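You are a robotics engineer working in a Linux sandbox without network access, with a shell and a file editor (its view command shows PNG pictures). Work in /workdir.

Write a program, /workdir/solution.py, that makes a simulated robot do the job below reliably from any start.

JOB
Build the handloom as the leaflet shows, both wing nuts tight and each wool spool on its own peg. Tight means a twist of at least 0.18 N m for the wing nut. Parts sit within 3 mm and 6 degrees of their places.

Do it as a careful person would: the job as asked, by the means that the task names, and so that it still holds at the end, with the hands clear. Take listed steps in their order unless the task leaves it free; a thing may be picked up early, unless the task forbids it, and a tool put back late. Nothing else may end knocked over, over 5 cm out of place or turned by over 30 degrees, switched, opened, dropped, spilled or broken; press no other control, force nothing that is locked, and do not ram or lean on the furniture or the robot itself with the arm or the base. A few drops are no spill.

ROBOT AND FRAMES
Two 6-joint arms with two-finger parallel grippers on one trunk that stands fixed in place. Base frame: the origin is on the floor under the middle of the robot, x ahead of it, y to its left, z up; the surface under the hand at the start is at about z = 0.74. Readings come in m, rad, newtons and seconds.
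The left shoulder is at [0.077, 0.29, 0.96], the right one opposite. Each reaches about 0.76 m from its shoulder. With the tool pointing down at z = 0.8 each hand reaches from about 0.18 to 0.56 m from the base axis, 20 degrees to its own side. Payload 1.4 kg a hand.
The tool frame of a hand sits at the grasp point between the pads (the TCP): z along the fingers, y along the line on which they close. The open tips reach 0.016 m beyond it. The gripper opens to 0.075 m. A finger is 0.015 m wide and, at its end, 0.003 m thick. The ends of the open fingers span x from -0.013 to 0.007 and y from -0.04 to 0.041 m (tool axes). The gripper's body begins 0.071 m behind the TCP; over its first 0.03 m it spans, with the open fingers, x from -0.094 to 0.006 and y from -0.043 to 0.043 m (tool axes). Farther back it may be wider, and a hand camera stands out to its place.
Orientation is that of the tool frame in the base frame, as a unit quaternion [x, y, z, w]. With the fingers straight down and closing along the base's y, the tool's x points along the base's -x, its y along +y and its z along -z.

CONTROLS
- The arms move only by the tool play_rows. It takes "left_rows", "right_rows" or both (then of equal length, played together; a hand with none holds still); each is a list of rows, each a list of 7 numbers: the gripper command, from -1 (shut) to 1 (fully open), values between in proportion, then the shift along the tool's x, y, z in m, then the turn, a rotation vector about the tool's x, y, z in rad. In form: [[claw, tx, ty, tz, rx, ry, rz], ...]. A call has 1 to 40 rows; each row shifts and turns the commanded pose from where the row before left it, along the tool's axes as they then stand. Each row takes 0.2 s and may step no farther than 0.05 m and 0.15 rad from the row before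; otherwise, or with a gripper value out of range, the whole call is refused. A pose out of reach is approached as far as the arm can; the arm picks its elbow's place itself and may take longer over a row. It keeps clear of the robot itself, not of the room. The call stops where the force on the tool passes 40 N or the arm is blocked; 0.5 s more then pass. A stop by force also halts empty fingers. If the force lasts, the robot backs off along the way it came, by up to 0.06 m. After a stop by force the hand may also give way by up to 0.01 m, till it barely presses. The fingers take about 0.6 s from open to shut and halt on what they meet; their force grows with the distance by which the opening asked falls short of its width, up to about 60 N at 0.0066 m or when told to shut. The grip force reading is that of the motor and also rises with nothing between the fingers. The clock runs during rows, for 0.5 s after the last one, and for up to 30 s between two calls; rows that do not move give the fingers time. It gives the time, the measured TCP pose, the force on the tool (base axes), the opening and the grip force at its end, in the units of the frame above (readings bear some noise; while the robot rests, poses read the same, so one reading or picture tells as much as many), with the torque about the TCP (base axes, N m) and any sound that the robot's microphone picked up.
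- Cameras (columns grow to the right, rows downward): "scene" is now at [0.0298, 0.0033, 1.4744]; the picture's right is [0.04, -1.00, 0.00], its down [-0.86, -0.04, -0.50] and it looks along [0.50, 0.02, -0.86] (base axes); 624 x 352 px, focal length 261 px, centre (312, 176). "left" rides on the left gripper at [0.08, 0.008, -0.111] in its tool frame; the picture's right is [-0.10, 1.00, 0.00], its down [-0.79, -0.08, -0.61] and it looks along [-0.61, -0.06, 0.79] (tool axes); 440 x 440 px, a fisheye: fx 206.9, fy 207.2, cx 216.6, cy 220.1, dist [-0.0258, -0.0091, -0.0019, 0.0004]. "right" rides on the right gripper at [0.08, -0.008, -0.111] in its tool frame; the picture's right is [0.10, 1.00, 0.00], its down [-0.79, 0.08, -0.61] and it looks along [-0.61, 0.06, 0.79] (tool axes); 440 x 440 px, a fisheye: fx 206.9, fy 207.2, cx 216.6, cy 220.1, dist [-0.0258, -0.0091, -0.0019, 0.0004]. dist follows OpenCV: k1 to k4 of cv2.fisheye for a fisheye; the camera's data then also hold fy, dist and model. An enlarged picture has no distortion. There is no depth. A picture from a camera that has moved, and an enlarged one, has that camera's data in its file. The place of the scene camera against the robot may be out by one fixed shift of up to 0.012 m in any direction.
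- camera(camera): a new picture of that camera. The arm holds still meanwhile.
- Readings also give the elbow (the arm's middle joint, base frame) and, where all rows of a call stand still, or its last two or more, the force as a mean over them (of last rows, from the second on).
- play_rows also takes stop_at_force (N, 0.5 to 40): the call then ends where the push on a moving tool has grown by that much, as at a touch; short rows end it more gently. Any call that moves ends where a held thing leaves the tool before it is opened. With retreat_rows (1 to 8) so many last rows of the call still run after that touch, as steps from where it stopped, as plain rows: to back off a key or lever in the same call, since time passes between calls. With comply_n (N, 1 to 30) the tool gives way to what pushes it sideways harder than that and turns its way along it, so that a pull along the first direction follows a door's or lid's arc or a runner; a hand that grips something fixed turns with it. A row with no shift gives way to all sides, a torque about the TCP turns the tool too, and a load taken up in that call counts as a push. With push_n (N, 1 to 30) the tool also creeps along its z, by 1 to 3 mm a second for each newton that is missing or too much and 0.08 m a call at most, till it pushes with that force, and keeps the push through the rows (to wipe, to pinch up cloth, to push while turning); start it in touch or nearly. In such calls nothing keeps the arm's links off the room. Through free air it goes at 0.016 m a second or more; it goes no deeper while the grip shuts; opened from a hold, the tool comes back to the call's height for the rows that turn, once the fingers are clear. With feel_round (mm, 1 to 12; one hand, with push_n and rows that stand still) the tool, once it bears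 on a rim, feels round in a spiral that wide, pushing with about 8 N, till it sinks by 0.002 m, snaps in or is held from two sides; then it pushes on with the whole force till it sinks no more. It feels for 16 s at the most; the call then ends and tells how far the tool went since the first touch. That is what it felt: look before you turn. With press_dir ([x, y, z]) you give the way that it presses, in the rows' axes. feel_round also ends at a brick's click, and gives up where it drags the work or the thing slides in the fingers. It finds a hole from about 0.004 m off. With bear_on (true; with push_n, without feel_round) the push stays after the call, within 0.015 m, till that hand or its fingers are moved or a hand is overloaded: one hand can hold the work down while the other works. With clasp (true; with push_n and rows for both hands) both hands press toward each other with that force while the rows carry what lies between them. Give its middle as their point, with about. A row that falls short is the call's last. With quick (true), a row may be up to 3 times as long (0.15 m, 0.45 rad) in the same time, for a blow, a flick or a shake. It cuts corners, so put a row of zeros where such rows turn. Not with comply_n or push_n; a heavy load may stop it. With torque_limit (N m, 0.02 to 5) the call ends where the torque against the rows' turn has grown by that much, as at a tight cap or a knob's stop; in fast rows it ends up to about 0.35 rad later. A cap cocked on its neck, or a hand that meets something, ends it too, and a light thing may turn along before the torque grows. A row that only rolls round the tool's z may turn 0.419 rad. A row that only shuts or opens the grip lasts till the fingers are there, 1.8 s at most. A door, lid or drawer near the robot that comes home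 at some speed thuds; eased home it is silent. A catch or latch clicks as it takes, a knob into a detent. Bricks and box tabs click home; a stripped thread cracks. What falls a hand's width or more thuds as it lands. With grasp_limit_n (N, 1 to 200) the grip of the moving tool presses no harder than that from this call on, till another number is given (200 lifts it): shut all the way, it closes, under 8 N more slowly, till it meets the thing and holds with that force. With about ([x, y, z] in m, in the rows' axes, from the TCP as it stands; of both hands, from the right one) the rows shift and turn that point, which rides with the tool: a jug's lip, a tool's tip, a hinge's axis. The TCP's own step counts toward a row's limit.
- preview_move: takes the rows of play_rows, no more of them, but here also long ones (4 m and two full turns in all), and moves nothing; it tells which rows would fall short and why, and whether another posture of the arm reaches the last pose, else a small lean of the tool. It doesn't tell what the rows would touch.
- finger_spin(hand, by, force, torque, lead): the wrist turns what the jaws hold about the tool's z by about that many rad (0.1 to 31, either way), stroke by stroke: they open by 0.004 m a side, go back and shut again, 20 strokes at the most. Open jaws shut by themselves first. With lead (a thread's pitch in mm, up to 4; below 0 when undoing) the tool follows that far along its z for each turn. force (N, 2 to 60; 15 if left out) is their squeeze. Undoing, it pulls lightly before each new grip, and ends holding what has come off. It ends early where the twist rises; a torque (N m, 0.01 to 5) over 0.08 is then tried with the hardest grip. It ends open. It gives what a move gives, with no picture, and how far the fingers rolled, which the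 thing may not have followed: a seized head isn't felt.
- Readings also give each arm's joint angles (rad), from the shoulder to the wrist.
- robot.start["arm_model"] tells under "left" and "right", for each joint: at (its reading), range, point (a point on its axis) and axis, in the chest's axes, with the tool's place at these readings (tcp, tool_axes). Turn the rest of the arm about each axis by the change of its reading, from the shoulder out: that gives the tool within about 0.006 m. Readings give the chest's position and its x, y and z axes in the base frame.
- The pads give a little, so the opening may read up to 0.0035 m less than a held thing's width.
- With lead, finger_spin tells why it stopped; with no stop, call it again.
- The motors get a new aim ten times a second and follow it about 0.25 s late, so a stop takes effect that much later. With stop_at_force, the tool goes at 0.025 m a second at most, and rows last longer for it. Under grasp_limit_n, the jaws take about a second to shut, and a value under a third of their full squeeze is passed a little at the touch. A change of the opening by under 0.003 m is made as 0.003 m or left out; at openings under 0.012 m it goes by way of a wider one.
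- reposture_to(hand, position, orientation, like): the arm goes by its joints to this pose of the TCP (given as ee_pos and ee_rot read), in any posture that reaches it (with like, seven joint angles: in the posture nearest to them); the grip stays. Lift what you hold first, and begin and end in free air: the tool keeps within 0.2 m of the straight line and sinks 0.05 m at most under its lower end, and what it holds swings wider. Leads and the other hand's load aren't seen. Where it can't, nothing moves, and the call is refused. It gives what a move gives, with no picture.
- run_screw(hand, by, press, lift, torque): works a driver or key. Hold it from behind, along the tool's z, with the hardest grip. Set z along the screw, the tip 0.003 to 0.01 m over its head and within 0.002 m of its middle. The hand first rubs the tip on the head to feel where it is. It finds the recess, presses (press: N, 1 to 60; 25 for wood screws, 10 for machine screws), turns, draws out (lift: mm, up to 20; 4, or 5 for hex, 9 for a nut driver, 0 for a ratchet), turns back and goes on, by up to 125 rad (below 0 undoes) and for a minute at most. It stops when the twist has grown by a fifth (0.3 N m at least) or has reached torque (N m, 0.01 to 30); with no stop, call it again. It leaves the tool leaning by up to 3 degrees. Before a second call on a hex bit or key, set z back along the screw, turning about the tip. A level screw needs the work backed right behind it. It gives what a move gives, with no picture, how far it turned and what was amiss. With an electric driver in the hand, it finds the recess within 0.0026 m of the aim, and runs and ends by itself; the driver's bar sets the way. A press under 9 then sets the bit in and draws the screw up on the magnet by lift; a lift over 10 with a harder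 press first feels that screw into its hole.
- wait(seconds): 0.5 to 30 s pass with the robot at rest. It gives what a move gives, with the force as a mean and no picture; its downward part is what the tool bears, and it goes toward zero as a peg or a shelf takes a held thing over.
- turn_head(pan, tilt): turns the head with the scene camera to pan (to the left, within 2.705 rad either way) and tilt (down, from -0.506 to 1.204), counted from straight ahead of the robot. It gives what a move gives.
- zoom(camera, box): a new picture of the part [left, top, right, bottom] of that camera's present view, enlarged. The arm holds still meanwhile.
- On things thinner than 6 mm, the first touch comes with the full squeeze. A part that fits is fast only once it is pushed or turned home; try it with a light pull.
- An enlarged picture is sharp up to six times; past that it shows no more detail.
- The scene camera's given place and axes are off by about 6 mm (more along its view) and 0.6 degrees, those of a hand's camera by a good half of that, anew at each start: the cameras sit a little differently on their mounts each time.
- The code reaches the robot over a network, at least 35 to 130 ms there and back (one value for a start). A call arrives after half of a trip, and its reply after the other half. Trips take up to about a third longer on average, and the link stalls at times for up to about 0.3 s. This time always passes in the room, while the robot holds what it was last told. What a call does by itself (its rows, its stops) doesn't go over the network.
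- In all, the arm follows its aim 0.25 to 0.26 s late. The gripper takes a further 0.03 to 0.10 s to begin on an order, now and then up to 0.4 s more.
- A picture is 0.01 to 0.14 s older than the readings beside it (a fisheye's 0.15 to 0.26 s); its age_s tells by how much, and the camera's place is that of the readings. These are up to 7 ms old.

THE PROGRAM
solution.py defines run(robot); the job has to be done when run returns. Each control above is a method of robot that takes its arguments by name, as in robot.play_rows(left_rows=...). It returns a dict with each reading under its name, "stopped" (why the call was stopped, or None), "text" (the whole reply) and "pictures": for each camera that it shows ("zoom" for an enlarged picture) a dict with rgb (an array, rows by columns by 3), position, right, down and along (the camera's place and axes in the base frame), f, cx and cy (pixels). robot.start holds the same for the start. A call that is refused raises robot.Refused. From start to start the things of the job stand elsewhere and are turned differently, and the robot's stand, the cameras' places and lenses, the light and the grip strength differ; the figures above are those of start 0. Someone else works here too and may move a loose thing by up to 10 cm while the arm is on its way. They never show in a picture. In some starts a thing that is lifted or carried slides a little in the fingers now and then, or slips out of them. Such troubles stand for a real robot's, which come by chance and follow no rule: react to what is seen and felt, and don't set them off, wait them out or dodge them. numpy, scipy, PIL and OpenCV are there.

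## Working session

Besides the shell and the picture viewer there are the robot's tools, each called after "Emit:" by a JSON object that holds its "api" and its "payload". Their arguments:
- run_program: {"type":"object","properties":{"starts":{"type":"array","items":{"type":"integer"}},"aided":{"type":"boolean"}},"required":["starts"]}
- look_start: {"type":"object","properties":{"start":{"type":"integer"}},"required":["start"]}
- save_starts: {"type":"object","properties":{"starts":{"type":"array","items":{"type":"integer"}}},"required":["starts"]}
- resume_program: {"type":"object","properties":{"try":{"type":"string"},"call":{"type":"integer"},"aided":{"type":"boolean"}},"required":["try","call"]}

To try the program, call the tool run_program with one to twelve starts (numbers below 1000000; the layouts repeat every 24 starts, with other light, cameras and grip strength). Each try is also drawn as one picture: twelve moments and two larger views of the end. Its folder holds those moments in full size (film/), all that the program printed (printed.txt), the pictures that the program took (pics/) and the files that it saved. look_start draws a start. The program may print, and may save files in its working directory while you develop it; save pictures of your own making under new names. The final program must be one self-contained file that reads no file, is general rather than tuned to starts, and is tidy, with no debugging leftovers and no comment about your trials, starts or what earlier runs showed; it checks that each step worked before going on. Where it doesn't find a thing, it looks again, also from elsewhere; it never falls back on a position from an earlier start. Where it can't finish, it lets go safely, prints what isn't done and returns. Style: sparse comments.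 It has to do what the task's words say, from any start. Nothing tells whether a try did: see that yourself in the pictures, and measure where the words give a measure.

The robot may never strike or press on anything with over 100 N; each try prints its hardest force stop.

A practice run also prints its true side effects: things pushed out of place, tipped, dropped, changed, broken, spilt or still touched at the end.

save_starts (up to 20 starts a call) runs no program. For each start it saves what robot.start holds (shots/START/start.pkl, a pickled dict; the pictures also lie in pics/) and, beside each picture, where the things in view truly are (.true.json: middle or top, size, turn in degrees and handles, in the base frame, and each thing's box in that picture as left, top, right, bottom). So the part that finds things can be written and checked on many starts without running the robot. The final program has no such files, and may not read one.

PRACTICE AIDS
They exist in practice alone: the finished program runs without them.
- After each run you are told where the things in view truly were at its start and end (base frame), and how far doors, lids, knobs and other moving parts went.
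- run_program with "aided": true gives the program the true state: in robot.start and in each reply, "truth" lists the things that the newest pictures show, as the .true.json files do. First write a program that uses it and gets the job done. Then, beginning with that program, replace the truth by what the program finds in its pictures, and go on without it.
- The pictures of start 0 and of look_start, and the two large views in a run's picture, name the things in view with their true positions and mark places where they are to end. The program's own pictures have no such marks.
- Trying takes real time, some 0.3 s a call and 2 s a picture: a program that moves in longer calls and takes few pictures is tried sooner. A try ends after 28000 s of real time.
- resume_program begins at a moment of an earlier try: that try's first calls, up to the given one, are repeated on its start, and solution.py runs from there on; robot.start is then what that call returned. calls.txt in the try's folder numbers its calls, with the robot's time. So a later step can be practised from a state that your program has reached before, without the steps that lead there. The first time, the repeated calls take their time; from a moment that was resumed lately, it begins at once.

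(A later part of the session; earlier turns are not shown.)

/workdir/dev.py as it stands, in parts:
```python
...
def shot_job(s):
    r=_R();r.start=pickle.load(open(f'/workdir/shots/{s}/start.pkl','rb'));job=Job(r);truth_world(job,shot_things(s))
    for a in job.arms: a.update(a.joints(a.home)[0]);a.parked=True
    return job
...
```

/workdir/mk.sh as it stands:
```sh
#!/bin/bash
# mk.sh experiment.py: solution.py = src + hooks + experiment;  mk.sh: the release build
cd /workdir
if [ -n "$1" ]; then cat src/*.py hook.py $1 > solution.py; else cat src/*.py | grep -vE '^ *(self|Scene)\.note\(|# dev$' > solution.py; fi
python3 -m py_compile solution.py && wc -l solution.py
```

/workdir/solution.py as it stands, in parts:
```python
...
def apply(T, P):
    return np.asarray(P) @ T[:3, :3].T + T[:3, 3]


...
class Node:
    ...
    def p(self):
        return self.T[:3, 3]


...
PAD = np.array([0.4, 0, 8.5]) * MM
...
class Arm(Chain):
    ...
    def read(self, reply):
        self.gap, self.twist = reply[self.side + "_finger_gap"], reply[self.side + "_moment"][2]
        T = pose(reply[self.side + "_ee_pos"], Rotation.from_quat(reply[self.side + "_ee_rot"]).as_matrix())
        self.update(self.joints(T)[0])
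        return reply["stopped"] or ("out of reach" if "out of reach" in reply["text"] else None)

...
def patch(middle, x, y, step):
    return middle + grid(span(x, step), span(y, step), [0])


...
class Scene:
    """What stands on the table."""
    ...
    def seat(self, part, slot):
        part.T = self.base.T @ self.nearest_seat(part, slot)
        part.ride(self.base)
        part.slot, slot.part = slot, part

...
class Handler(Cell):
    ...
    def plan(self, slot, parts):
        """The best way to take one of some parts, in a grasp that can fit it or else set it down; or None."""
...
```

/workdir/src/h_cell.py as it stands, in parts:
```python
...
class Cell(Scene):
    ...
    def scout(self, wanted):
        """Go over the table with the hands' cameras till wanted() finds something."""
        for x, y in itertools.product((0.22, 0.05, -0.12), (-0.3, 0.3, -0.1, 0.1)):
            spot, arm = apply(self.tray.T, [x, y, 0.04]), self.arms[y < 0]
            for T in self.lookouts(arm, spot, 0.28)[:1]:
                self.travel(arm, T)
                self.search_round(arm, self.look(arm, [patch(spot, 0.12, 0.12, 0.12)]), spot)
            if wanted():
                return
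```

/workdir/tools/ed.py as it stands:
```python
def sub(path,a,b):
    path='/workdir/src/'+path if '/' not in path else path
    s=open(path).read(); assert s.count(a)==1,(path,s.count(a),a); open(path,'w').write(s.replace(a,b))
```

View /tmp/m.png

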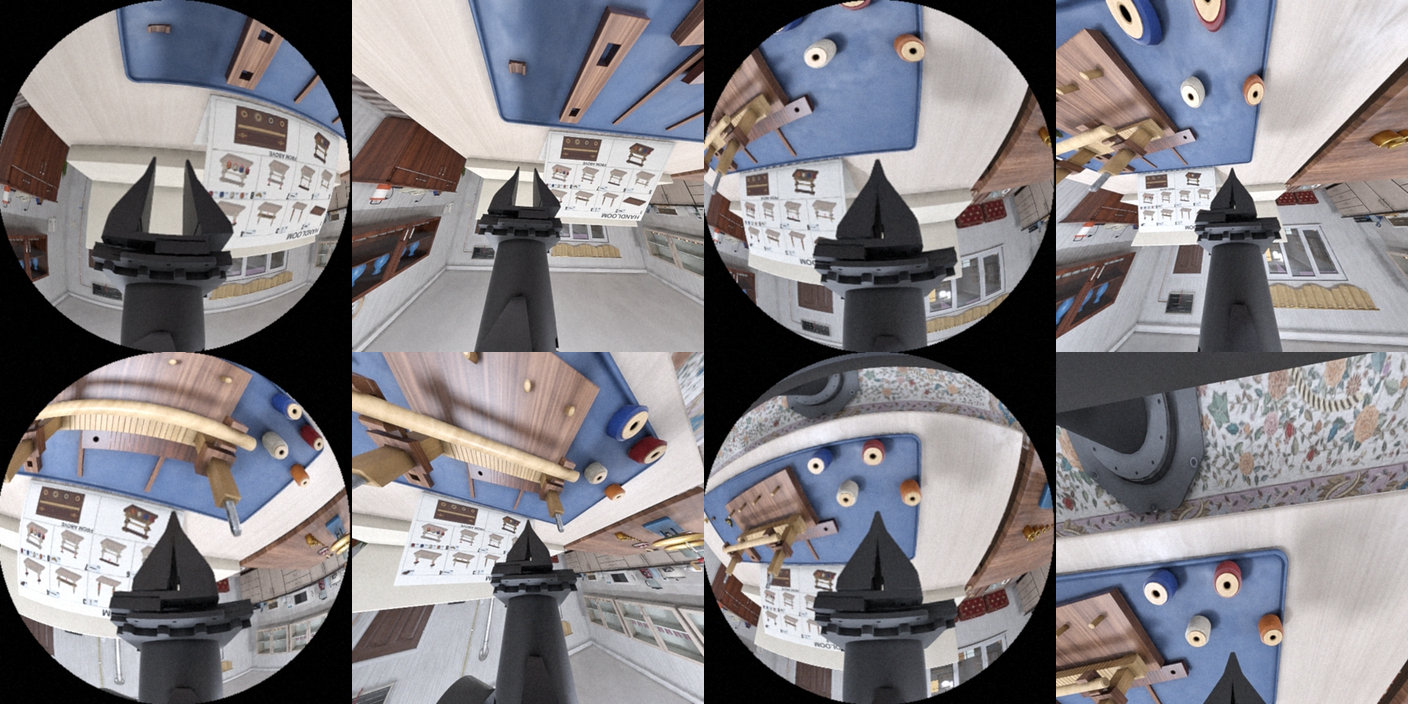

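```bash
cd /workdir && cat > /tmp/e9.py <<'EOF'
exec(open('/tmp/ed.py').read())
sub('h_cell.py','patch(spot, 0.12, 0.12, 0.12)','patch(spot, 0.08, 0.08, 0.08)')
EOF
python3 /tmp/e9.py; cat /tmp/p.py | head -30; ./mk.sh && python3 tools/lint.py | head -4; awk 'length>120' solution.py; diff old/release_2.py solution.py; cat > /tmp/p2.py <<'EOF'
from dev import *
Scene.note=lambda *a:None
for s in map(int,sys.argv[1:]):
    job=shot_job(s);out=[]
    for k,slot in enumerate(job.slots[:7]):
        parts=list(filter(slot.suits,job.parts))
        if k>=5:
            t0=time.time();p=job.plan(slot,parts);out.append((slot.name,p[0].side,round(float(job.cost),1),round(apply(p[3].T,PAD)[1]*1e3),round(time.time()-t0)))
        job.seat(parts[0],slot)
    print(s,out,flush=True)
EOF
(./py /tmp/p2.py 0 1 3 6 10 > /tmp/a.txt 2>&1 & ./py /tmp/p2.py 11 19 22 8 12 > /tmp/b.txt 2>&1; wait); cat /tmp/a.txt /tmp/b.txt
```

```text
# dry planning of the whole job: no robot
from dev import *
V=len(sys.argv)<3
def mock(job):
    travel=job.travel
    def follow(a,p):
        if len(p)>3 and sys._getframe(2).f_code.co_name in('travel','withdraw'):
            d=clearance(a,np.array([a.q]+list(p)),job.obstacles(a.held))
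            if d.min()<min(d[0],d[-1],0.012)-0.002 or (sys._getframe(2).f_code.co_name=='withdraw' and d[-1]<0.012): print('   tight',sys._getframe(2).f_code.co_name,job.undone()[0].name,(d*1e3).round().astype(int).tolist()[:40])
        a.update(p[-1])
    def put(arm,T): arm.update(arm.postures(T[None])[0])
    for a in job.arms:
        a.go_home=lambda a=a:setattr(a,'parked',True)
        a.follow=lambda p,a=a:follow(a,p)
        def jaws(g,a=a,**k): a.gap=min(g,.075);a.update(a.q)
        a.jaws=a.unclamp=jaws
    def take(arm,part,grasp,way):
        travel(arm,backed(part.T@grasp.T,way,BACK_OFF),grasp.gap);put(arm,part.T@grasp.T);arm.jaws(grasp.width-.0005)
        arm.source=arm.tool.T;arm.width=grasp.width;part.ride(arm.tool);part.local=inv(grasp.square);arm.held=part
    def lower(arm,seat,slot=None):
        T=job.base.T@seat@inv(arm.held.local)
        if not arm.bound: travel(arm,raised(T,slot.top if slot else .03))
        put(arm,T);arm.bound=slot
    job.take,job.lower=take,lower;job.look=lambda *a,**k:None
    job.inspect=lambda arm,part:setattr(part,'doubted',False)
def dry(s):
    job=shot_job(s);out=[];t0=time.time()
    notes=[];job.note=lambda *a:(notes.append(a),V and Scene.note(job,*a))
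    mock(job)
    def do(slot,label):
2163 solution.py
unused top ['run']
unused attrs set()
unused methods []
self attrs never set set()
973a974
> LAST_RESORT = 8  # the cost of a grasp at the end of a long part
1042c1043,1044
<           for y in range(-75, 76, 25) for z in (6, 8.5) for a in STEEP],
---
>           for y in range(-75, 76, 25) for z in (6, 8.5) for a in STEEP]
>          + [((0, y, deep(6, a)), 90, a, 34, LAST_RESORT + abs(y) / 20) for y in (-114, -100, 100, 114) for a in STEEP],
1044,1045c1046,1049
<     Kind("rod", 1, 2, [(0, 0, 180, 1.5)], [((0, y, deep(z, a)), 90, a, 14, (y / 70) ** 2 + max(a, 0) / 40 + (z > 0))
<                                            for y in range(-60, 61, 20) for z in (-1, 2.5) for a in STEEP]),
---
>     Kind("rod", 1, 2, [(0, 0, 180, 1.5)],
>          [((0, y, deep(z, a)), 90, a, 14, (y / 70) ** 2 + max(a, 0) / 40 + (z > 0))
>           for y in range(-60, 61, 20) for z in (-1, 2.5) for a in STEEP]
>          + [((0, y, deep(1, a)), 90, a, 14, LAST_RESORT + 5) for y in (-110, 110) for a in STEEP]),
1292c1296
<         """Batches of scored poses to try: in the racks, then in each stance on the table and on the low things."""
---
>         """Batches of scored poses to try: in the racks, on the table, on the low things and behind the loom."""
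1311a1316,1319
>         behind = apply(self.base.T, patch([0.12, 0, LEVELS[2] - FLOOR], 0.05, 0.16, 0.002))
>         for stance in part.kind.stances if self.surveys > 1 and part.shape.radius > 0.09 else ():
>             found = search(view, part, stance.headings, behind, cover)
>             yield [(1.4 * score, T) for score, T in found]  # the loom hides some of its edges
1608c1616
<                 self.search_round(arm, self.look(arm, [patch(spot, 0.12, 0.12, 0.12)]), spot)
---
>                 self.search_round(arm, self.look(arm, [patch(spot, 0.08, 0.08, 0.08)]), spot)
0 [('heddle rod', 'right', 0.0, 0, 5), ('top beam', 'left', 0.0, 0, 1)]
1 [('heddle rod', 'right', 0.1, 0, 3), ('top beam', 'right', 0.0, 0, 0)]
3 [('heddle rod', 'right', 0.1, 0, 4), ('top beam', 'left', 0.6, -25, 0)]
6 [('heddle rod', 'right', 0.1, 0, 3), ('top beam', 'right', 0.0, 0, 1)]
10 [('heddle rod', 'right', 0.0, 0, 4), ('top beam', 'right', 0.0, 0, 1)]
11 [('heddle rod', 'right', 0.1, 0, 3), ('top beam', 'right', 0.0, 0, 1)]
19 [('heddle rod', 'right', 0.1, 0, 3), ('top beam', 'right', 0.1, 0, 0)]
22 [('heddle rod', 'right', 0.0, 0, 4), ('top beam', 'right', 0.0, 0, 1)]
8 [('heddle rod', 'right', 0.0, 0, 4), ('top beam', 'left', 0.0, 0, 1)]
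12 [('heddle rod', 'right', 0.0, 0, 4), ('top beam', 'left', 0.0, 0, 1)]
```

Emit:
{"api": "run_program", "payload": {"starts": [69,81,82,83,84,85,86,87,88,89,90,91]}}

```text
start 69: the program ran to its end; ended at 2188 s after 1344 calls; force stops 0; side effects: none; picture: runs/045_start69/film.png
truly, at the start (base frame, m): loom post middle [0.504, -0.19, 0.846], turned -90.0 degrees; forked bracket middle [0.525, 0.209, 0.756], turned -99.0 degrees; loom post middle [0.576, -0.19, 0.846], turned -90.0 degrees; forked bracket middle [0.533, 0.313, 0.756], turned 89.0 degrees; thick lower beam middle [0.578, 0.01, 0.765], turned -90.0 degrees; heddle rod middle [0.455, -0.309, 0.761], turned 0.0 degrees; dark top beam middle [0.508, 0.01, 0.762], turned -90.0 degrees; red wool spool middle [0.304, 0.295, 0.771], turned -144.0 degrees; blue wool spool middle [0.305, 0.202, 0.771], turned -107.0 degrees; cream wool spool middle [0.378, 0.238, 0.771], turned 87.0 degrees; orange wool spool middle [0.388, 0.356, 0.771], turned 95.0 degrees; wing nut middle [0.38, -0.403, 0.75], turned -119.0 degrees; wing nut middle [0.41, -0.198, 0.756], turned -150.0 degrees; loom base middle [0.38, 0.01, 0.774], turned -90.0 degrees; blue tray middle [0.455, 0.01, 0.753], turned -90.0 degrees
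truly, at the end (base frame, m): loom post middle [0.42, -0.09, 0.851], turned -92.0 degrees; forked bracket middle [0.403, -0.09, 0.867], turned -92.0 degrees; loom post middle [0.42, 0.11, 0.851], turned -91.0 degrees; forked bracket middle [0.403, 0.109, 0.867], turned -91.0 degrees; thick lower beam middle [0.42, 0.01, 0.799], turned -90.0 degrees; heddle rod middle [0.384, 0.009, 0.87], turned 90.0 degrees; dark top beam middle [0.421, 0.011, 0.93], turned -90.0 degrees; red wool spool middle [0.334, 0.108, 0.797], turned -13.0 degrees; blue wool spool middle [0.334, 0.043, 0.797], turned 18.0 degrees; cream wool spool middle [0.334, -0.023, 0.797], turned 104.0 degrees; orange wool spool middle [0.333, -0.089, 0.797], turned -131.0 degrees; wing nut middle [0.42, 0.11, 0.948], turned -19.0 degrees; wing nut middle [0.42, -0.09, 0.948], turned -35.0 degrees
the left wing nut is tight; twist read: 0.37 N m
the right wing nut is tight; twist read: 0.40 N m
the loom is built

start 81: the program ran to its end; ended at 2483 s after 1584 calls; force stops 0; side effects: none; picture: runs/045_start81/film.png
truly, at the start (base frame, m): loom post middle [0.504, -0.24, 0.846], turned -90.0 degrees; forked bracket middle [0.564, 0.297, 0.756], turned -99.0 degrees; loom post middle [0.576, -0.24, 0.846], turned -90.0 degrees; forked bracket middle [0.492, 0.277, 0.756], turned 171.0 degrees; thick lower beam middle [0.578, -0.04, 0.765], turned -90.0 degrees; heddle rod middle [0.455, -0.359, 0.761], turned 0.0 degrees; dark top beam middle [0.508, -0.04, 0.762], turned -90.0 degrees; red wool spool middle [0.314, 0.242, 0.771], turned 145.0 degrees; blue wool spool middle [0.459, 0.154, 0.771], turned -158.0 degrees; cream wool spool middle [0.433, 0.306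, 0.771], turned -17.0 degrees; orange wool spool middle [0.703, 0.231, 0.765], turned 99.0 degrees; wing nut middle [0.431, -0.503, 0.75], turned -14.0 degrees; wing nut middle [0.264, -0.243, 0.75], turned -45.0 degrees; loom base middle [0.38, -0.04, 0.774], turned -90.0 degrees; blue tray middle [0.455, -0.04, 0.753], turned -90.0 degrees
truly, at the end (base frame, m): loom post middle [0.417, -0.139, 0.851], turned -92.0 degrees; forked bracket middle [0.4, -0.138, 0.867], turned -92.0 degrees; loom post middle [0.42, 0.06, 0.851], turned -92.0 degrees; forked bracket middle [0.403, 0.061, 0.867], turned -92.0 degrees; thick lower beam middle [0.419, -0.039, 0.799], turned -91.0 degrees; heddle rod middle [0.383, -0.038, 0.87], turned 89.0 degrees; dark top beam middle [0.418, -0.039, 0.93], turned -91.0 degrees; red wool spool middle [0.335, 0.062, 0.797], turned -67.0 degrees; blue wool spool middle [0.333, -0.005, 0.797], turned -25.0 degrees; cream wool spool middle [0.331, -0.071, 0.797], turned 115.0 degrees; orange wool spool middle [0.331, -0.137, 0.797], turned 102.0 degrees; wing nut middle [0.42, 0.06, 0.948], turned 162.0 degrees; wing nut middle [0.417, -0.139, 0.948], turned -38.0 degrees
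the left wing nut is tight; twist read: 0.35 N m
the right wing nut is tight; twist read: 0.34 N m
the loom is built

start 82: the program ran to its end; ended at 2100 s after 1311 calls; force stops 0; side effects: none; picture: runs/045_start82/film.png
truly, at the start (base frame, m): loom post middle [0.454, -0.19, 0.846], turned -90.0 degrees; forked bracket middle [0.396, 0.303, 0.756], turned 2.0 degrees; loom post middle [0.526, -0.19, 0.846], turned -90.0 degrees; forked bracket middle [0.468, 0.318, 0.756], turned 175.0 degrees; thick lower beam middle [0.528, 0.01, 0.765], turned -90.0 degrees; heddle rod middle [0.405, -0.309, 0.761], turned 0.0 degrees; dark top beam middle [0.458, 0.01, 0.762], turned -90.0 degrees; red wool spool middle [0.397, 0.402, 0.765], turned -58.0 degrees; blue wool spool middle [0.269, 0.272, 0.771], turned 65.0 degrees; cream wool spool middle [0.295, 0.349, 0.771], turned 176.0 degrees; orange wool spool middle [0.536, 0.264, 0.771], turned 147.0 degrees; wing nut middle [0.295, -0.214, 0.756], turned -175.0 degrees; wing nut middle [0.207, -0.234, 0.75], turned -68.0 degrees; loom base middle [0.33, 0.01, 0.774], turned -90.0 degrees; blue tray middle [0.405, 0.01, 0.753], turned -90.0 degrees; loom leaflet middle [0.708, 0.027, 0.873], turned -90.0 degrees
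truly, at the end (base frame, m): loom post middle [0.354, -0.087, 0.851], turned -97.0 degrees; forked bracket middle [0.337, -0.085, 0.867], turned -97.0 degrees; loom post middle [0.372, 0.111, 0.851], turned -6.0 degrees; forked bracket middle [0.355, 0.113, 0.867], turned -96.0 degrees; thick lower beam middle [0.363, 0.012, 0.799], turned -95.0 degrees; heddle rod middle [0.328, 0.015, 0.87], turned 85.0 degrees; dark top beam middle [0.363, 0.013, 0.93], turned -95.0 degrees; red wool spool middle [0.287, 0.118, 0.797], turned 85.0 degrees; blue wool spool middle [0.28, 0.053, 0.797], turned -56.0 degrees; cream wool spool middle [0.275, -0.013, 0.797], turned 38.0 degrees; orange wool spool middle [0.268, -0.079, 0.797], turned 79.0 degrees; wing nut middle [0.372, 0.111, 0.948], turned -88.0 degrees; wing nut middle [0.354, -0.087, 0.948], turned -19.0 degrees
the left wing nut is tight; twist read: 0.45 N m
the right wing nut is tight; twist read: 0.35 N m
the loom is built

start 83: the program ran to its end; ended at 2369 s after 1480 calls; force stops 0; side effects: none; picture: runs/045_start83/film.png
truly, at the start (base frame, m): loom post middle [0.554, -0.29, 0.846], turned -90.0 degrees; forked bracket middle [0.58, 0.107, 0.756], turned -30.0 degrees; loom post middle [0.626, -0.29, 0.846], turned -90.0 degrees; forked bracket middle [0.566, 0.246, 0.756], turned -78.0 degrees; thick lower beam middle [0.628, -0.09, 0.765], turned -90.0 degrees; heddle rod middle [0.505, -0.409, 0.761], turned 0.0 degrees; dark top beam middle [0.558, -0.09, 0.762], turned -90.0 degrees; red wool spool middle [0.505, 0.131, 0.771], turned 28.0 degrees; blue wool spool middle [0.42, 0.083, 0.771], turned -118.0 degrees; cream wool spool middle [0.427, 0.18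, 0.771], turned -146.0 degrees; orange wool spool middle [0.704, 0.215, 0.765], turned 32.0 degrees; wing nut middle [0.478, -0.368, 0.756], turned 3.0 degrees; wing nut middle [0.401, -0.517, 0.75], turned -41.0 degrees
truly, at the end (base frame, m): loom post middle [0.471, 0.011, 0.851], turned -94.0 degrees; forked bracket middle [0.453, 0.012, 0.867], turned -94.0 degrees; loom post middle [0.462, -0.189, 0.851], turned -94.0 degrees; forked bracket middle [0.445, -0.188, 0.867], turned -94.0 degrees; thick lower beam middle [0.467, -0.088, 0.799], turned -92.0 degrees; heddle rod middle [0.431, -0.088, 0.87], turned 88.0 degrees; dark top beam middle [0.467, -0.088, 0.93], turned -92.0 degrees; red wool spool middle [0.385, 0.013, 0.797], turned 31.0 degrees; blue wool spool middle [0.382, -0.053, 0.797], turned -23.0 degrees; cream wool spool middle [0.38, -0.118, 0.797], turned -132.0 degrees; orange wool spool middle [0.377, -0.185, 0.797], turned 8.0 degrees; wing nut middle [0.462, -0.189, 0.948], turned 142.0 degrees; wing nut middle [0.471, 0.011, 0.948], turned -49.0 degrees
the left wing nut is tight; twist read: 0.39 N m
setback with the right wing nut: the nut is not where it was
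the right wing nut is tight; twist read: 0.41 N m
the loom is built

start 84: the program ran to its end; ended at 2350 s after 1447 calls; force stops 0; side effects: none; picture: runs/045_start84/film.png
truly, at the start (base frame, m): loom post middle [0.504, -0.14, 0.846], turned -90.0 degrees; forked bracket middle [0.605, 0.324, 0.756], turned 5.0 degrees; loom post middle [0.576, -0.14, 0.846], turned -90.0 degrees; forked bracket middle [0.535, 0.328, 0.756], turned 140.0 degrees; thick lower beam middle [0.578, 0.06, 0.765], turned -90.0 degrees; heddle rod middle [0.455, -0.259, 0.761], turned 0.0 degrees; dark top beam middle [0.509, 0.106, 0.762], turned 91.0 degrees; red wool spool middle [0.467, 0.406, 0.771], turned 74.0 degrees; blue wool spool middle [0.261, 0.191, 0.765], turned -55.0 degrees; cream wool spool middle [0.436, 0.328, 0.771], turned -46.0 degrees; orange wool spool middle [0.31, 0.405, 0.771], turned 71.0 degrees; wing nut middle [0.523, -0.21, 0.756], turned -82.0 degrees; wing nut middle [0.41, -0.336, 0.75], turned -138.0 degrees; loom base middle [0.38, 0.06, 0.774], turned -90.0 degrees; blue tray middle [0.455, 0.06, 0.753], turned -90.0 degrees
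truly, at the end (base frame, m): loom post middle [0.42, 0.16, 0.851], turned -2.0 degrees; forked bracket middle [0.398, -0.039, 0.867], turned -93.0 degrees; loom post middle [0.415, -0.04, 0.851], turned -93.0 degrees; forked bracket middle [0.403, 0.16, 0.867], turned -92.0 degrees; thick lower beam middle [0.417, 0.06, 0.799], turned -91.0 degrees; heddle rod middle [0.382, 0.061, 0.87], turned 89.0 degrees; dark top beam middle [0.419, 0.06, 0.93], turned 89.0 degrees; red wool spool middle [0.334, 0.16, 0.797], turned -171.0 degrees; blue wool spool middle [0.333, 0.095, 0.797], turned 80.0 degrees; cream wool spool middle [0.331, 0.028, 0.797], turned 73.0 degrees; orange wool spool middle [0.329, -0.038, 0.797], turned -151.0 degrees; wing nut middle [0.42, 0.16, 0.948], turned -29.0 degrees; wing nut middle [0.415, -0.04, 0.948], turned -116.0 degrees
the left wing nut is tight; twist read: 0.39 N m
the right wing nut is tight; twist read: 0.34 N m
the loom is built

start 85: the program ran to its end; ended at 2283 s after 1388 calls; force stops 0; side effects: none; picture: runs/045_start85/film.png
truly, at the start (base frame, m): loom post middle [0.504, -0.24, 0.846], turned -90.0 degrees; forked bracket middle [0.474, 0.165, 0.756], turned 108.0 degrees; loom post middle [0.576, -0.24, 0.846], turned -90.0 degrees; forked bracket middle [0.709, 0.237, 0.75], turned -174.0 degrees; thick lower beam middle [0.578, -0.04, 0.765], turned -90.0 degrees; heddle rod middle [0.455, -0.359, 0.761], turned 0.0 degrees; dark top beam middle [0.508, -0.04, 0.762], turned -90.0 degrees; red wool spool middle [0.305, 0.295, 0.771], turned -107.0 degrees; blue wool spool middle [0.501, 0.304, 0.771], turned -39.0 degrees; cream wool spool middle [0.373, 0.188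, 0.771], turned -148.0 degrees; orange wool spool middle [0.572, 0.252, 0.771], turned -139.0 degrees; wing nut middle [0.309, -0.295, 0.756], turned -24.0 degrees; loom base middle [0.38, -0.04, 0.774], turned -90.0 degrees; blue tray middle [0.455, -0.04, 0.753], turned -90.0 degrees
truly, at the end (base frame, m): loom post middle [0.42, -0.14, 0.851], turned -92.0 degrees; forked bracket middle [0.403, -0.139, 0.867], turned -92.0 degrees; loom post middle [0.423, 0.06, 0.851], turned -92.0 degrees; forked bracket middle [0.406, 0.06, 0.867], turned -92.0 degrees; thick lower beam middle [0.422, -0.04, 0.799], turned -91.0 degrees; heddle rod middle [0.385, -0.04, 0.87], turned 89.0 degrees; dark top beam middle [0.422, -0.039, 0.93], turned -91.0 degrees; red wool spool middle [0.337, 0.06, 0.797], turned 122.0 degrees; blue wool spool middle [0.336, -0.006, 0.797], turned 89.0 degrees; cream wool spool middle [0.335, -0.071, 0.797], turned 30.0 degrees; orange wool spool middle [0.334, -0.138, 0.797], turned -41.0 degrees; wing nut middle [0.42, -0.14, 0.948], turned 143.0 degrees; wing nut middle [0.423, 0.06, 0.948], turned -30.0 degrees
the left wing nut is tight; twist read: 0.36 N m
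the right wing nut is tight; twist read: 0.35 N m
the loom is built

start 86: the program ran to its end; ended at 2253 s after 1417 calls; force stops 0; side effects: none; picture: runs/045_start86/film.png
truly, at the start (base frame, m): loom post middle [0.504, -0.14, 0.846], turned -90.0 degrees; forked bracket middle [0.55, 0.28, 0.756], turned -12.0 degrees; loom post middle [0.576, -0.14, 0.846], turned -90.0 degrees; forked bracket middle [0.558, 0.345, 0.756], turned -90.0 degrees; thick lower beam middle [0.578, 0.06, 0.765], turned -90.0 degrees; heddle rod middle [0.455, -0.259, 0.761], turned 0.0 degrees; dark top beam middle [0.508, 0.06, 0.762], turned -90.0 degrees; red wool spool middle [0.437, 0.318, 0.771], turned 145.0 degrees; blue wool spool middle [0.45, 0.386, 0.771], turned -73.0 degrees; cream wool spool middle [0.344, 0.274, 0.771], turned -28.0 degrees; orange wool spool middle [0.6, 0.404, 0.771], turned -68.0 degrees; wing nut middle [0.261, -0.012, 0.751], turned 3.0 degrees; wing nut middle [0.417, -0.123, 0.756], turned 4.0 degrees; loom base middle [0.38, 0.06, 0.774], turned -90.0 degrees; blue tray middle [0.455, 0.06, 0.753], turned -90.0 degrees
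truly, at the end (base frame, m): loom post middle [0.421, 0.159, 0.851], turned -1.0 degrees; forked bracket middle [0.403, 0.159, 0.867], turned -91.0 degrees; loom post middle [0.42, -0.04, 0.851], turned -91.0 degrees; forked bracket middle [0.403, -0.04, 0.867], turned -91.0 degrees; thick lower beam middle [0.42, 0.06, 0.799], turned -90.0 degrees; heddle rod middle [0.385, 0.059, 0.87], turned 90.0 degrees; dark top beam middle [0.42, 0.061, 0.93], turned -90.0 degrees; red wool spool middle [0.335, 0.159, 0.797], turned 79.0 degrees; blue wool spool middle [0.334, 0.093, 0.797], turned 45.0 degrees; cream wool spool middle [0.333, 0.027, 0.797], turned 179.0 degrees; orange wool spool middle [0.334, -0.04, 0.797], turned -103.0 degrees; wing nut middle [0.42, -0.04, 0.948], turned 151.0 degrees; wing nut middle [0.421, 0.159, 0.948], turned -77.0 degrees
setback with the left wing nut: out of the right arm's reach
the left wing nut is tight; twist read: 0.39 N m
the right wing nut is tight; twist read: 0.34 N m
the loom is built

start 87: the program ran to its end; ended at 2170 s after 1369 calls; force stops 0; side effects: none; picture: runs/045_start87/film.png
truly, at the start (base frame, m): loom post middle [0.504, -0.29, 0.846], turned -90.0 degrees; forked bracket middle [0.562, 0.102, 0.756], turned 174.0 degrees; loom post middle [0.576, -0.29, 0.846], turned -90.0 degrees; forked bracket middle [0.59, 0.186, 0.756], turned -90.0 degrees; thick lower beam middle [0.578, -0.09, 0.765], turned -90.0 degrees; heddle rod middle [0.455, -0.409, 0.761], turned 0.0 degrees; dark top beam middle [0.508, -0.09, 0.762], turned -90.0 degrees; red wool spool middle [0.475, 0.145, 0.771], turned -23.0 degrees; blue wool spool middle [0.26, 0.231, 0.765], turned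 -129.0 degrees; cream wool spool middle [0.352, 0.175, 0.771], turned -176.0 degrees; orange wool spool middle [0.507, 0.087, 0.771], turned -171.0 degrees; wing nut middle [0.36, -0.311, 0.756], turned 131.0 degrees; wing nut middle [0.26, -0.292, 0.75], turned 32.0 degrees; loom base middle [0.38, -0.09, 0.774], turned -90.0 degrees; blue tray middle [0.455, -0.09, 0.753], turned -90.0 degrees; brass weight of 500 g middle [0.55, 0.7, 0.779], turned 90.0 degrees
truly, at the end (base frame, m): loom post middle [0.403, -0.187, 0.851], turned -96.0 degrees; forked bracket middle [0.402, 0.013, 0.867], turned -96.0 degrees; loom post middle [0.419, 0.012, 0.851], turned -96.0 degrees; forked bracket middle [0.386, -0.185, 0.867], turned -96.0 degrees; thick lower beam middle [0.412, -0.088, 0.799], turned -95.0 degrees; heddle rod middle [0.376, -0.085, 0.87], turned 85.0 degrees; dark top beam middle [0.412, -0.087, 0.93], turned -94.0 degrees; red wool spool middle [0.333, 0.018, 0.797], turned 134.0 degrees; blue wool spool middle [0.328, -0.049, 0.797], turned 65.0 degrees; cream wool spool middle [0.323, -0.115, 0.797], turned 1.0 degrees; orange wool spool middle [0.317, -0.18, 0.797], turned -136.0 degrees; wing nut middle [0.419, 0.012, 0.948], turned 154.0 degrees; wing nut middle [0.403, -0.187, 0.948], turned 127.0 degrees
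setback with the right bracket: the bracket is not where it was
the left wing nut is tight; twist read: 0.46 N m
the right wing nut is tight; twist read: 0.34 N m
the loom is built

start 88: the program ran to its end; ended at 2327 s after 1493 calls; force stops 0; side effects: none; picture: runs/045_start88/film.png
truly, at the start (base frame, m): loom post middle [0.504, -0.14, 0.846], turned -90.0 degrees; forked bracket middle [0.421, 0.402, 0.756], turned -115.0 degrees; loom post middle [0.576, -0.14, 0.846], turned -90.0 degrees; forked bracket middle [0.544, 0.312, 0.756], turned -139.0 degrees; thick lower beam middle [0.578, 0.084, 0.765], turned 97.0 degrees; heddle rod middle [0.455, -0.259, 0.761], turned 0.0 degrees; dark top beam middle [0.508, 0.06, 0.762], turned -90.0 degrees; red wool spool middle [0.666, 0.38, 0.765], turned -8.0 degrees; blue wool spool middle [0.338, 0.234, 0.771], turned -170.0 degrees; cream wool spool middle [0.366, 0.319, 0.771], turned -46.0 degrees; orange wool spool middle [0.455, 0.295, 0.771], turned 8.0 degrees; wing nut middle [0.415, -0.201, 0.756], turned 50.0 degrees; wing nut middle [0.443, -0.355, 0.75], turned -60.0 degrees; loom base middle [0.38, 0.06, 0.774], turned -90.0 degrees; blue tray middle [0.455, 0.06, 0.753], turned -90.0 degrees
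truly, at the end (base frame, m): loom post middle [0.42, 0.16, 0.851], turned 0.0 degrees; forked bracket middle [0.403, 0.16, 0.867], turned -90.0 degrees; loom post middle [0.419, -0.04, 0.851], turned -92.0 degrees; forked bracket middle [0.402, -0.04, 0.867], turned -92.0 degrees; thick lower beam middle [0.42, 0.06, 0.799], turned 90.0 degrees; heddle rod middle [0.384, 0.061, 0.87], turned 90.0 degrees; dark top beam middle [0.42, 0.061, 0.93], turned -90.0 degrees; red wool spool middle [0.334, 0.159, 0.797], turned 16.0 degrees; blue wool spool middle [0.335, 0.094, 0.797], turned -76.0 degrees; cream wool spool middle [0.334, 0.027, 0.797], turned 109.0 degrees; orange wool spool middle [0.333, -0.038, 0.797], turned 132.0 degrees; wing nut middle [0.42, 0.16, 0.948], turned 102.0 degrees; wing nut middle [0.419, -0.04, 0.948], turned -38.0 degrees
the left wing nut is tight; twist read: 0.34 N m
the right wing nut is tight; twist read: 0.34 N m
the loom is built

start 89: the program ran to its end; ended at 2262 s after 1339 calls; force stops 0; side effects: none; picture: runs/045_start89/film.png
truly, at the start (base frame, m): loom post middle [0.504, -0.19, 0.846], turned -90.0 degrees; forked bracket middle [0.561, 0.194, 0.756], turned 136.0 degrees; loom post middle [0.576, -0.19, 0.846], turned -90.0 degrees; forked bracket middle [0.539, 0.27, 0.756], turned -90.0 degrees; thick lower beam middle [0.578, 0.01, 0.765], turned -90.0 degrees; heddle rod middle [0.455, -0.309, 0.761], turned 0.0 degrees; dark top beam middle [0.508, 0.01, 0.762], turned -90.0 degrees; red wool spool middle [0.481, 0.339, 0.771], turned 60.0 degrees; blue wool spool middle [0.364, 0.2, 0.771], turned 171.0 degrees; cream wool spool middle [0.377, 0.348, 0.771], turned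 103.0 degrees; orange wool spool middle [0.494, 0.168, 0.771], turned -179.0 degrees; wing nut middle [0.598, -0.267, 0.756], turned 136.0 degrees; wing nut middle [0.319, -0.224, 0.756], turned 64.0 degrees; loom base middle [0.38, 0.01, 0.774], turned -90.0 degrees; blue tray middle [0.455, 0.01, 0.753], turned -90.0 degrees
truly, at the end (base frame, m): loom post middle [0.42, -0.09, 0.851], turned -92.0 degrees; forked bracket middle [0.403, 0.11, 0.867], turned -91.0 degrees; loom post middle [0.42, 0.11, 0.851], turned -91.0 degrees; forked bracket middle [0.403, -0.089, 0.867], turned -92.0 degrees; thick lower beam middle [0.42, 0.01, 0.799], turned -90.0 degrees; heddle rod middle [0.384, 0.01, 0.87], turned 90.0 degrees; dark top beam middle [0.42, 0.011, 0.93], turned -90.0 degrees; red wool spool middle [0.334, 0.109, 0.797], turned -170.0 degrees; blue wool spool middle [0.334, 0.043, 0.797], turned 4.0 degrees; cream wool spool middle [0.334, -0.023, 0.797], turned -106.0 degrees; orange wool spool middle [0.333, -0.089, 0.797], turned -51.0 degrees; wing nut middle [0.42, 0.11, 0.948], turned 131.0 degrees; wing nut middle [0.42, -0.09, 0.948], turned 147.0 degrees
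setback with the lower beam: something has been moved
the left wing nut is tight; twist read: 0.36 N m
the right wing nut is tight; twist read: 0.35 N m
the loom is built

start 90: the program ran to its end; ended at 2296 s after 1440 calls; force stops 0; side effects: none; picture: runs/045_start90/film.png
truly, at the start (base frame, m): loom post middle [0.454, -0.34, 0.846], turned -90.0 degrees; forked bracket middle [0.468, 0.051, 0.756], turned 53.0 degrees; loom post middle [0.526, -0.34, 0.846], turned -90.0 degrees; forked bracket middle [0.496, 0.194, 0.756], turned 126.0 degrees; thick lower beam middle [0.528, -0.14, 0.765], turned -90.0 degrees; heddle rod middle [0.405, -0.459, 0.761], turned 0.0 degrees; dark top beam middle [0.458, -0.14, 0.762], turned -90.0 degrees; red wool spool middle [0.348, 0.164, 0.771], turned -180.0 degrees; blue wool spool middle [0.556, 0.022, 0.771], turned 29.0 degrees; cream wool spool middle [0.281, 0.074, 0.771], turned 100.0 degrees; orange wool spool middle [0.624, 0.165, 0.765], turned -136.0 degrees; wing nut middle [0.211, -0.094, 0.75], turned 50.0 degrees; wing nut middle [0.357, -0.603, 0.75], turned -80.0 degrees; loom base middle [0.33, -0.14, 0.774], turned -90.0 degrees; blue tray middle [0.405, -0.14, 0.753], turned -90.0 degrees; brass weight of 500 g middle [0.5, 0.65, 0.779], turned 90.0 degrees
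truly, at the end (base frame, m): loom post middle [0.374, -0.252, 0.851], turned -90.0 degrees; forked bracket middle [0.357, -0.251, 0.867], turned -90.0 degrees; loom post middle [0.371, -0.052, 0.851], turned -90.0 degrees; forked bracket middle [0.354, -0.052, 0.867], turned -90.0 degrees; thick lower beam middle [0.373, -0.152, 0.799], turned 91.0 degrees; heddle rod middle [0.337, -0.152, 0.87], turned 91.0 degrees; dark top beam middle [0.374, -0.151, 0.93], turned -89.0 degrees; red wool spool middle [0.286, -0.055, 0.797], turned -163.0 degrees; blue wool spool middle [0.287, -0.121, 0.797], turned 51.0 degrees; cream wool spool middle [0.288, -0.187, 0.797], turned 132.0 degrees; orange wool spool middle [0.288, -0.253, 0.797], turned 168.0 degrees; wing nut middle [0.374, -0.252, 0.948], turned 134.0 degrees; wing nut middle [0.371, -0.052, 0.948], turned -20.0 degrees; brass weight of 500 g middle [0.5, 0.65, 0.779], turned 90.0 degrees
the left wing nut is tight; twist read: 0.41 N m
the right wing nut is tight; twist read: 0.39 N m
the loom is built

start 91: the program ran to its end; ended at 2506 s after 1596 calls; force stops 0; side effects: none; picture: runs/045_start91/film.png
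truly, at the start (base frame, m): loom post middle [0.554, -0.24, 0.846], turned -90.0 degrees; forked bracket middle [0.635, 0.179, 0.756], turned -42.0 degrees; loom post middle [0.626, -0.24, 0.846], turned -90.0 degrees; forked bracket middle [0.535, 0.153, 0.756], turned 76.0 degrees; thick lower beam middle [0.624, -0.019, 0.765], turned -91.0 degrees; heddle rod middle [0.505, -0.359, 0.761], turned 0.0 degrees; dark top beam middle [0.558, -0.04, 0.762], turned -90.0 degrees; red wool spool middle [0.531, 0.223, 0.771], turned 174.0 degrees; blue wool spool middle [0.471, 0.213, 0.771], turned 3.0 degrees; cream wool spool middle [0.453, 0.278, 0.771], turned 11.0 degrees; orange wool spool middle [0.376, 0.206, 0.771], turned -113.0 degrees; wing nut middle [0.304, -0.273, 0.75], turned 89.0 degrees; loom base middle [0.43, -0.04, 0.774], turned -90.0 degrees; blue tray middle [0.505, -0.04, 0.753], turned -90.0 degrees
truly, at the end (base frame, m): loom post middle [0.47, -0.139, 0.851], turned -91.0 degrees; forked bracket middle [0.453, -0.139, 0.867], turned -91.0 degrees; loom post middle [0.47, 0.059, 0.851], turned -91.0 degrees; forked bracket middle [0.453, 0.06, 0.867], turned -91.0 degrees; thick lower beam middle [0.47, -0.04, 0.799], turned -90.0 degrees; heddle rod middle [0.434, -0.041, 0.87], turned 90.0 degrees; dark top beam middle [0.471, -0.04, 0.93], turned -90.0 degrees; red wool spool middle [0.385, 0.059, 0.797], turned -76.0 degrees; blue wool spool middle [0.385, -0.007, 0.797], turned 25.0 degrees; cream wool spool middle [0.384, -0.073, 0.797], turned 153.0 degrees; orange wool spool middle [0.385, -0.139, 0.797], turned -137.0 degrees; wing nut middle [0.47, 0.059, 0.948], turned 135.0 degrees; wing nut middle [0.47, -0.139,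 0.948], turned 69.0 degrees
setback with the lower beam: the right arm fell short: stopped in row 14 (right hand): the held thing left the tool; the commanded pose is now the measured one
the left wing nut is tight; twist read: 0.36 N m
the right wing nut is tight; twist read: 0.31 N m
the loom is built
```

```bash
cd /workdir && wc -l solution.py && python3 -m py_compile solution.py && echo compiled && cp solution.py old/release_3.py; ls runs | tail -15; ls runs/045_start91; grep -nE "open\(|truth|imwrite|pickle|\.save" solution.py | head
```

```text
2163 solution.py
compiled
044_start78
044_start79
044_start80
045_start69
045_start81
045_start82
045_start83
045_start84
045_start85
045_start86
045_start87
045_start88
045_start89
045_start90
045_start91
calls.txt
film
film.png
pics
printed.txt
solution.py
```

View /workdir/runs/045_start91/film.png

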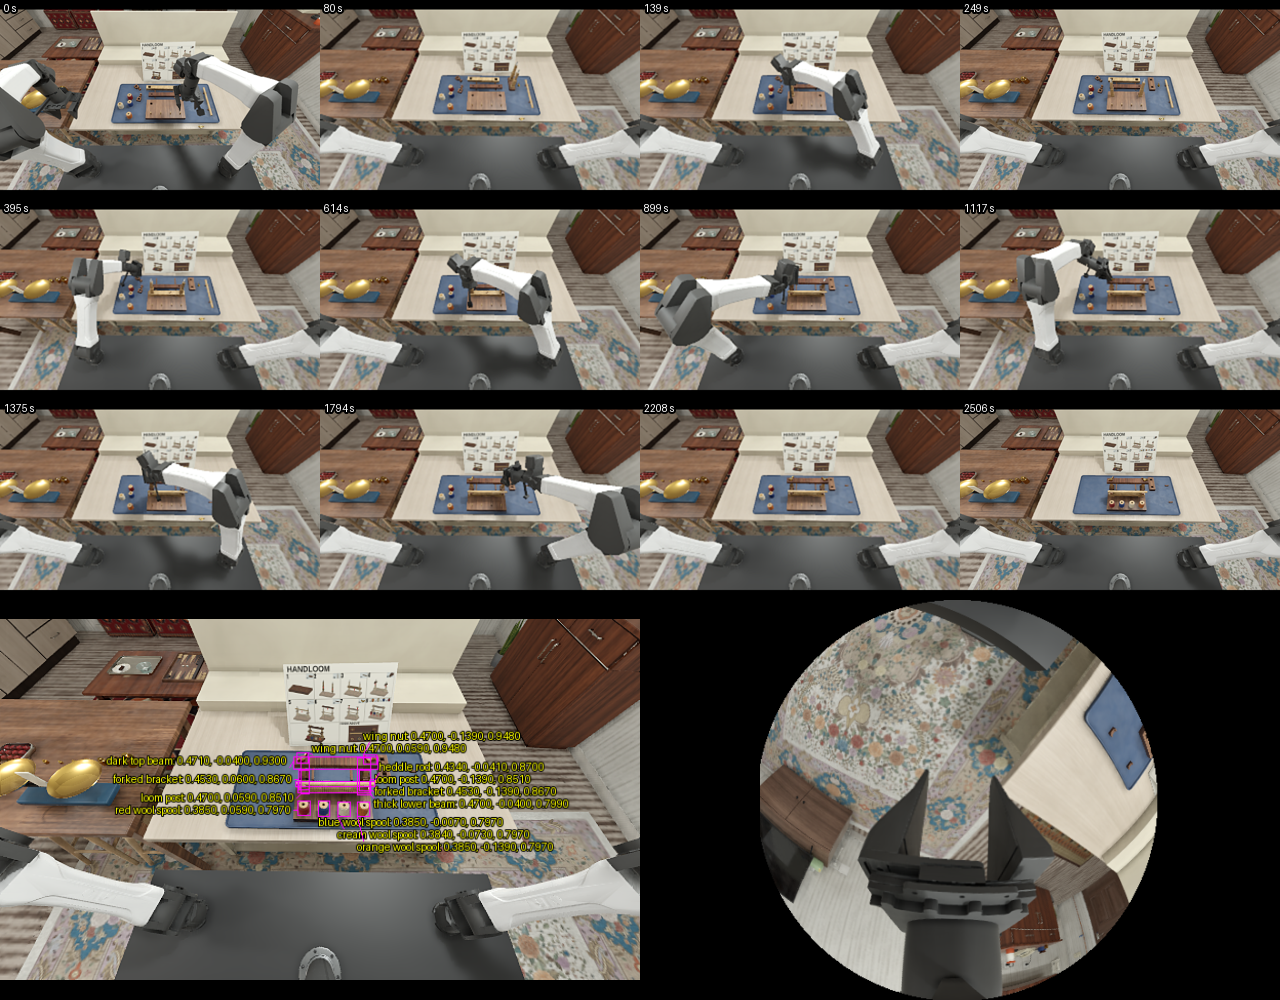

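```bash
cd /workdir && for d in runs/045_*; do cmp -s solution.py $d/solution.py && echo "$d same" || echo "$d DIFFERENT"; done; for d in runs/045_*; do echo "== $d"; cat $d/printed.txt | head -30; done
```

```text
runs/045_start69 same
runs/045_start81 same
runs/045_start82 same
runs/045_start83 same
runs/045_start84 same
runs/045_start85 same
runs/045_start86 same
runs/045_start87 same
runs/045_start88 same
runs/045_start89 same
runs/045_start90 same
runs/045_start91 same
== runs/045_start69
the left wing nut is tight; twist read: 0.37 N m
the right wing nut is tight; twist read: 0.40 N m
the loom is built
== runs/045_start81
the left wing nut is tight; twist read: 0.35 N m
the right wing nut is tight; twist read: 0.34 N m
the loom is built
== runs/045_start82
the left wing nut is tight; twist read: 0.45 N m
the right wing nut is tight; twist read: 0.35 N m
the loom is built
== runs/045_start83
the left wing nut is tight; twist read: 0.39 N m
setback with the right wing nut: the nut is not where it was
the right wing nut is tight; twist read: 0.41 N m
the loom is built
== runs/045_start84
the left wing nut is tight; twist read: 0.39 N m
the right wing nut is tight; twist read: 0.34 N m
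the loom is built
== runs/045_start85
the left wing nut is tight; twist read: 0.36 N m
the right wing nut is tight; twist read: 0.35 N m
the loom is built
== runs/045_start86
setback with the left wing nut: out of the right arm's reach
the left wing nut is tight; twist read: 0.39 N m
the right wing nut is tight; twist read: 0.34 N m
the loom is built
== runs/045_start87
setback with the right bracket: the bracket is not where it was
the left wing nut is tight; twist read: 0.46 N m
the right wing nut is tight; twist read: 0.34 N m
the loom is built
== runs/045_start88
the left wing nut is tight; twist read: 0.34 N m
the right wing nut is tight; twist read: 0.34 N m
the loom is built
== runs/045_start89
setback with the lower beam: something has been moved
the left wing nut is tight; twist read: 0.36 N m
the right wing nut is tight; twist read: 0.35 N m
the loom is built
== runs/045_start90
the left wing nut is tight; twist read: 0.41 N m
the right wing nut is tight; twist read: 0.39 N m
the loom is built
== runs/045_start91
setback with the lower beam: the right arm fell short: stopped in row 14 (right hand): the held thing left the tool; the commanded pose is now the measured one
the left wing nut is tight; twist read: 0.36 N m
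the right wing nut is tight; twist read: 0.31 N m
the loom is built
```

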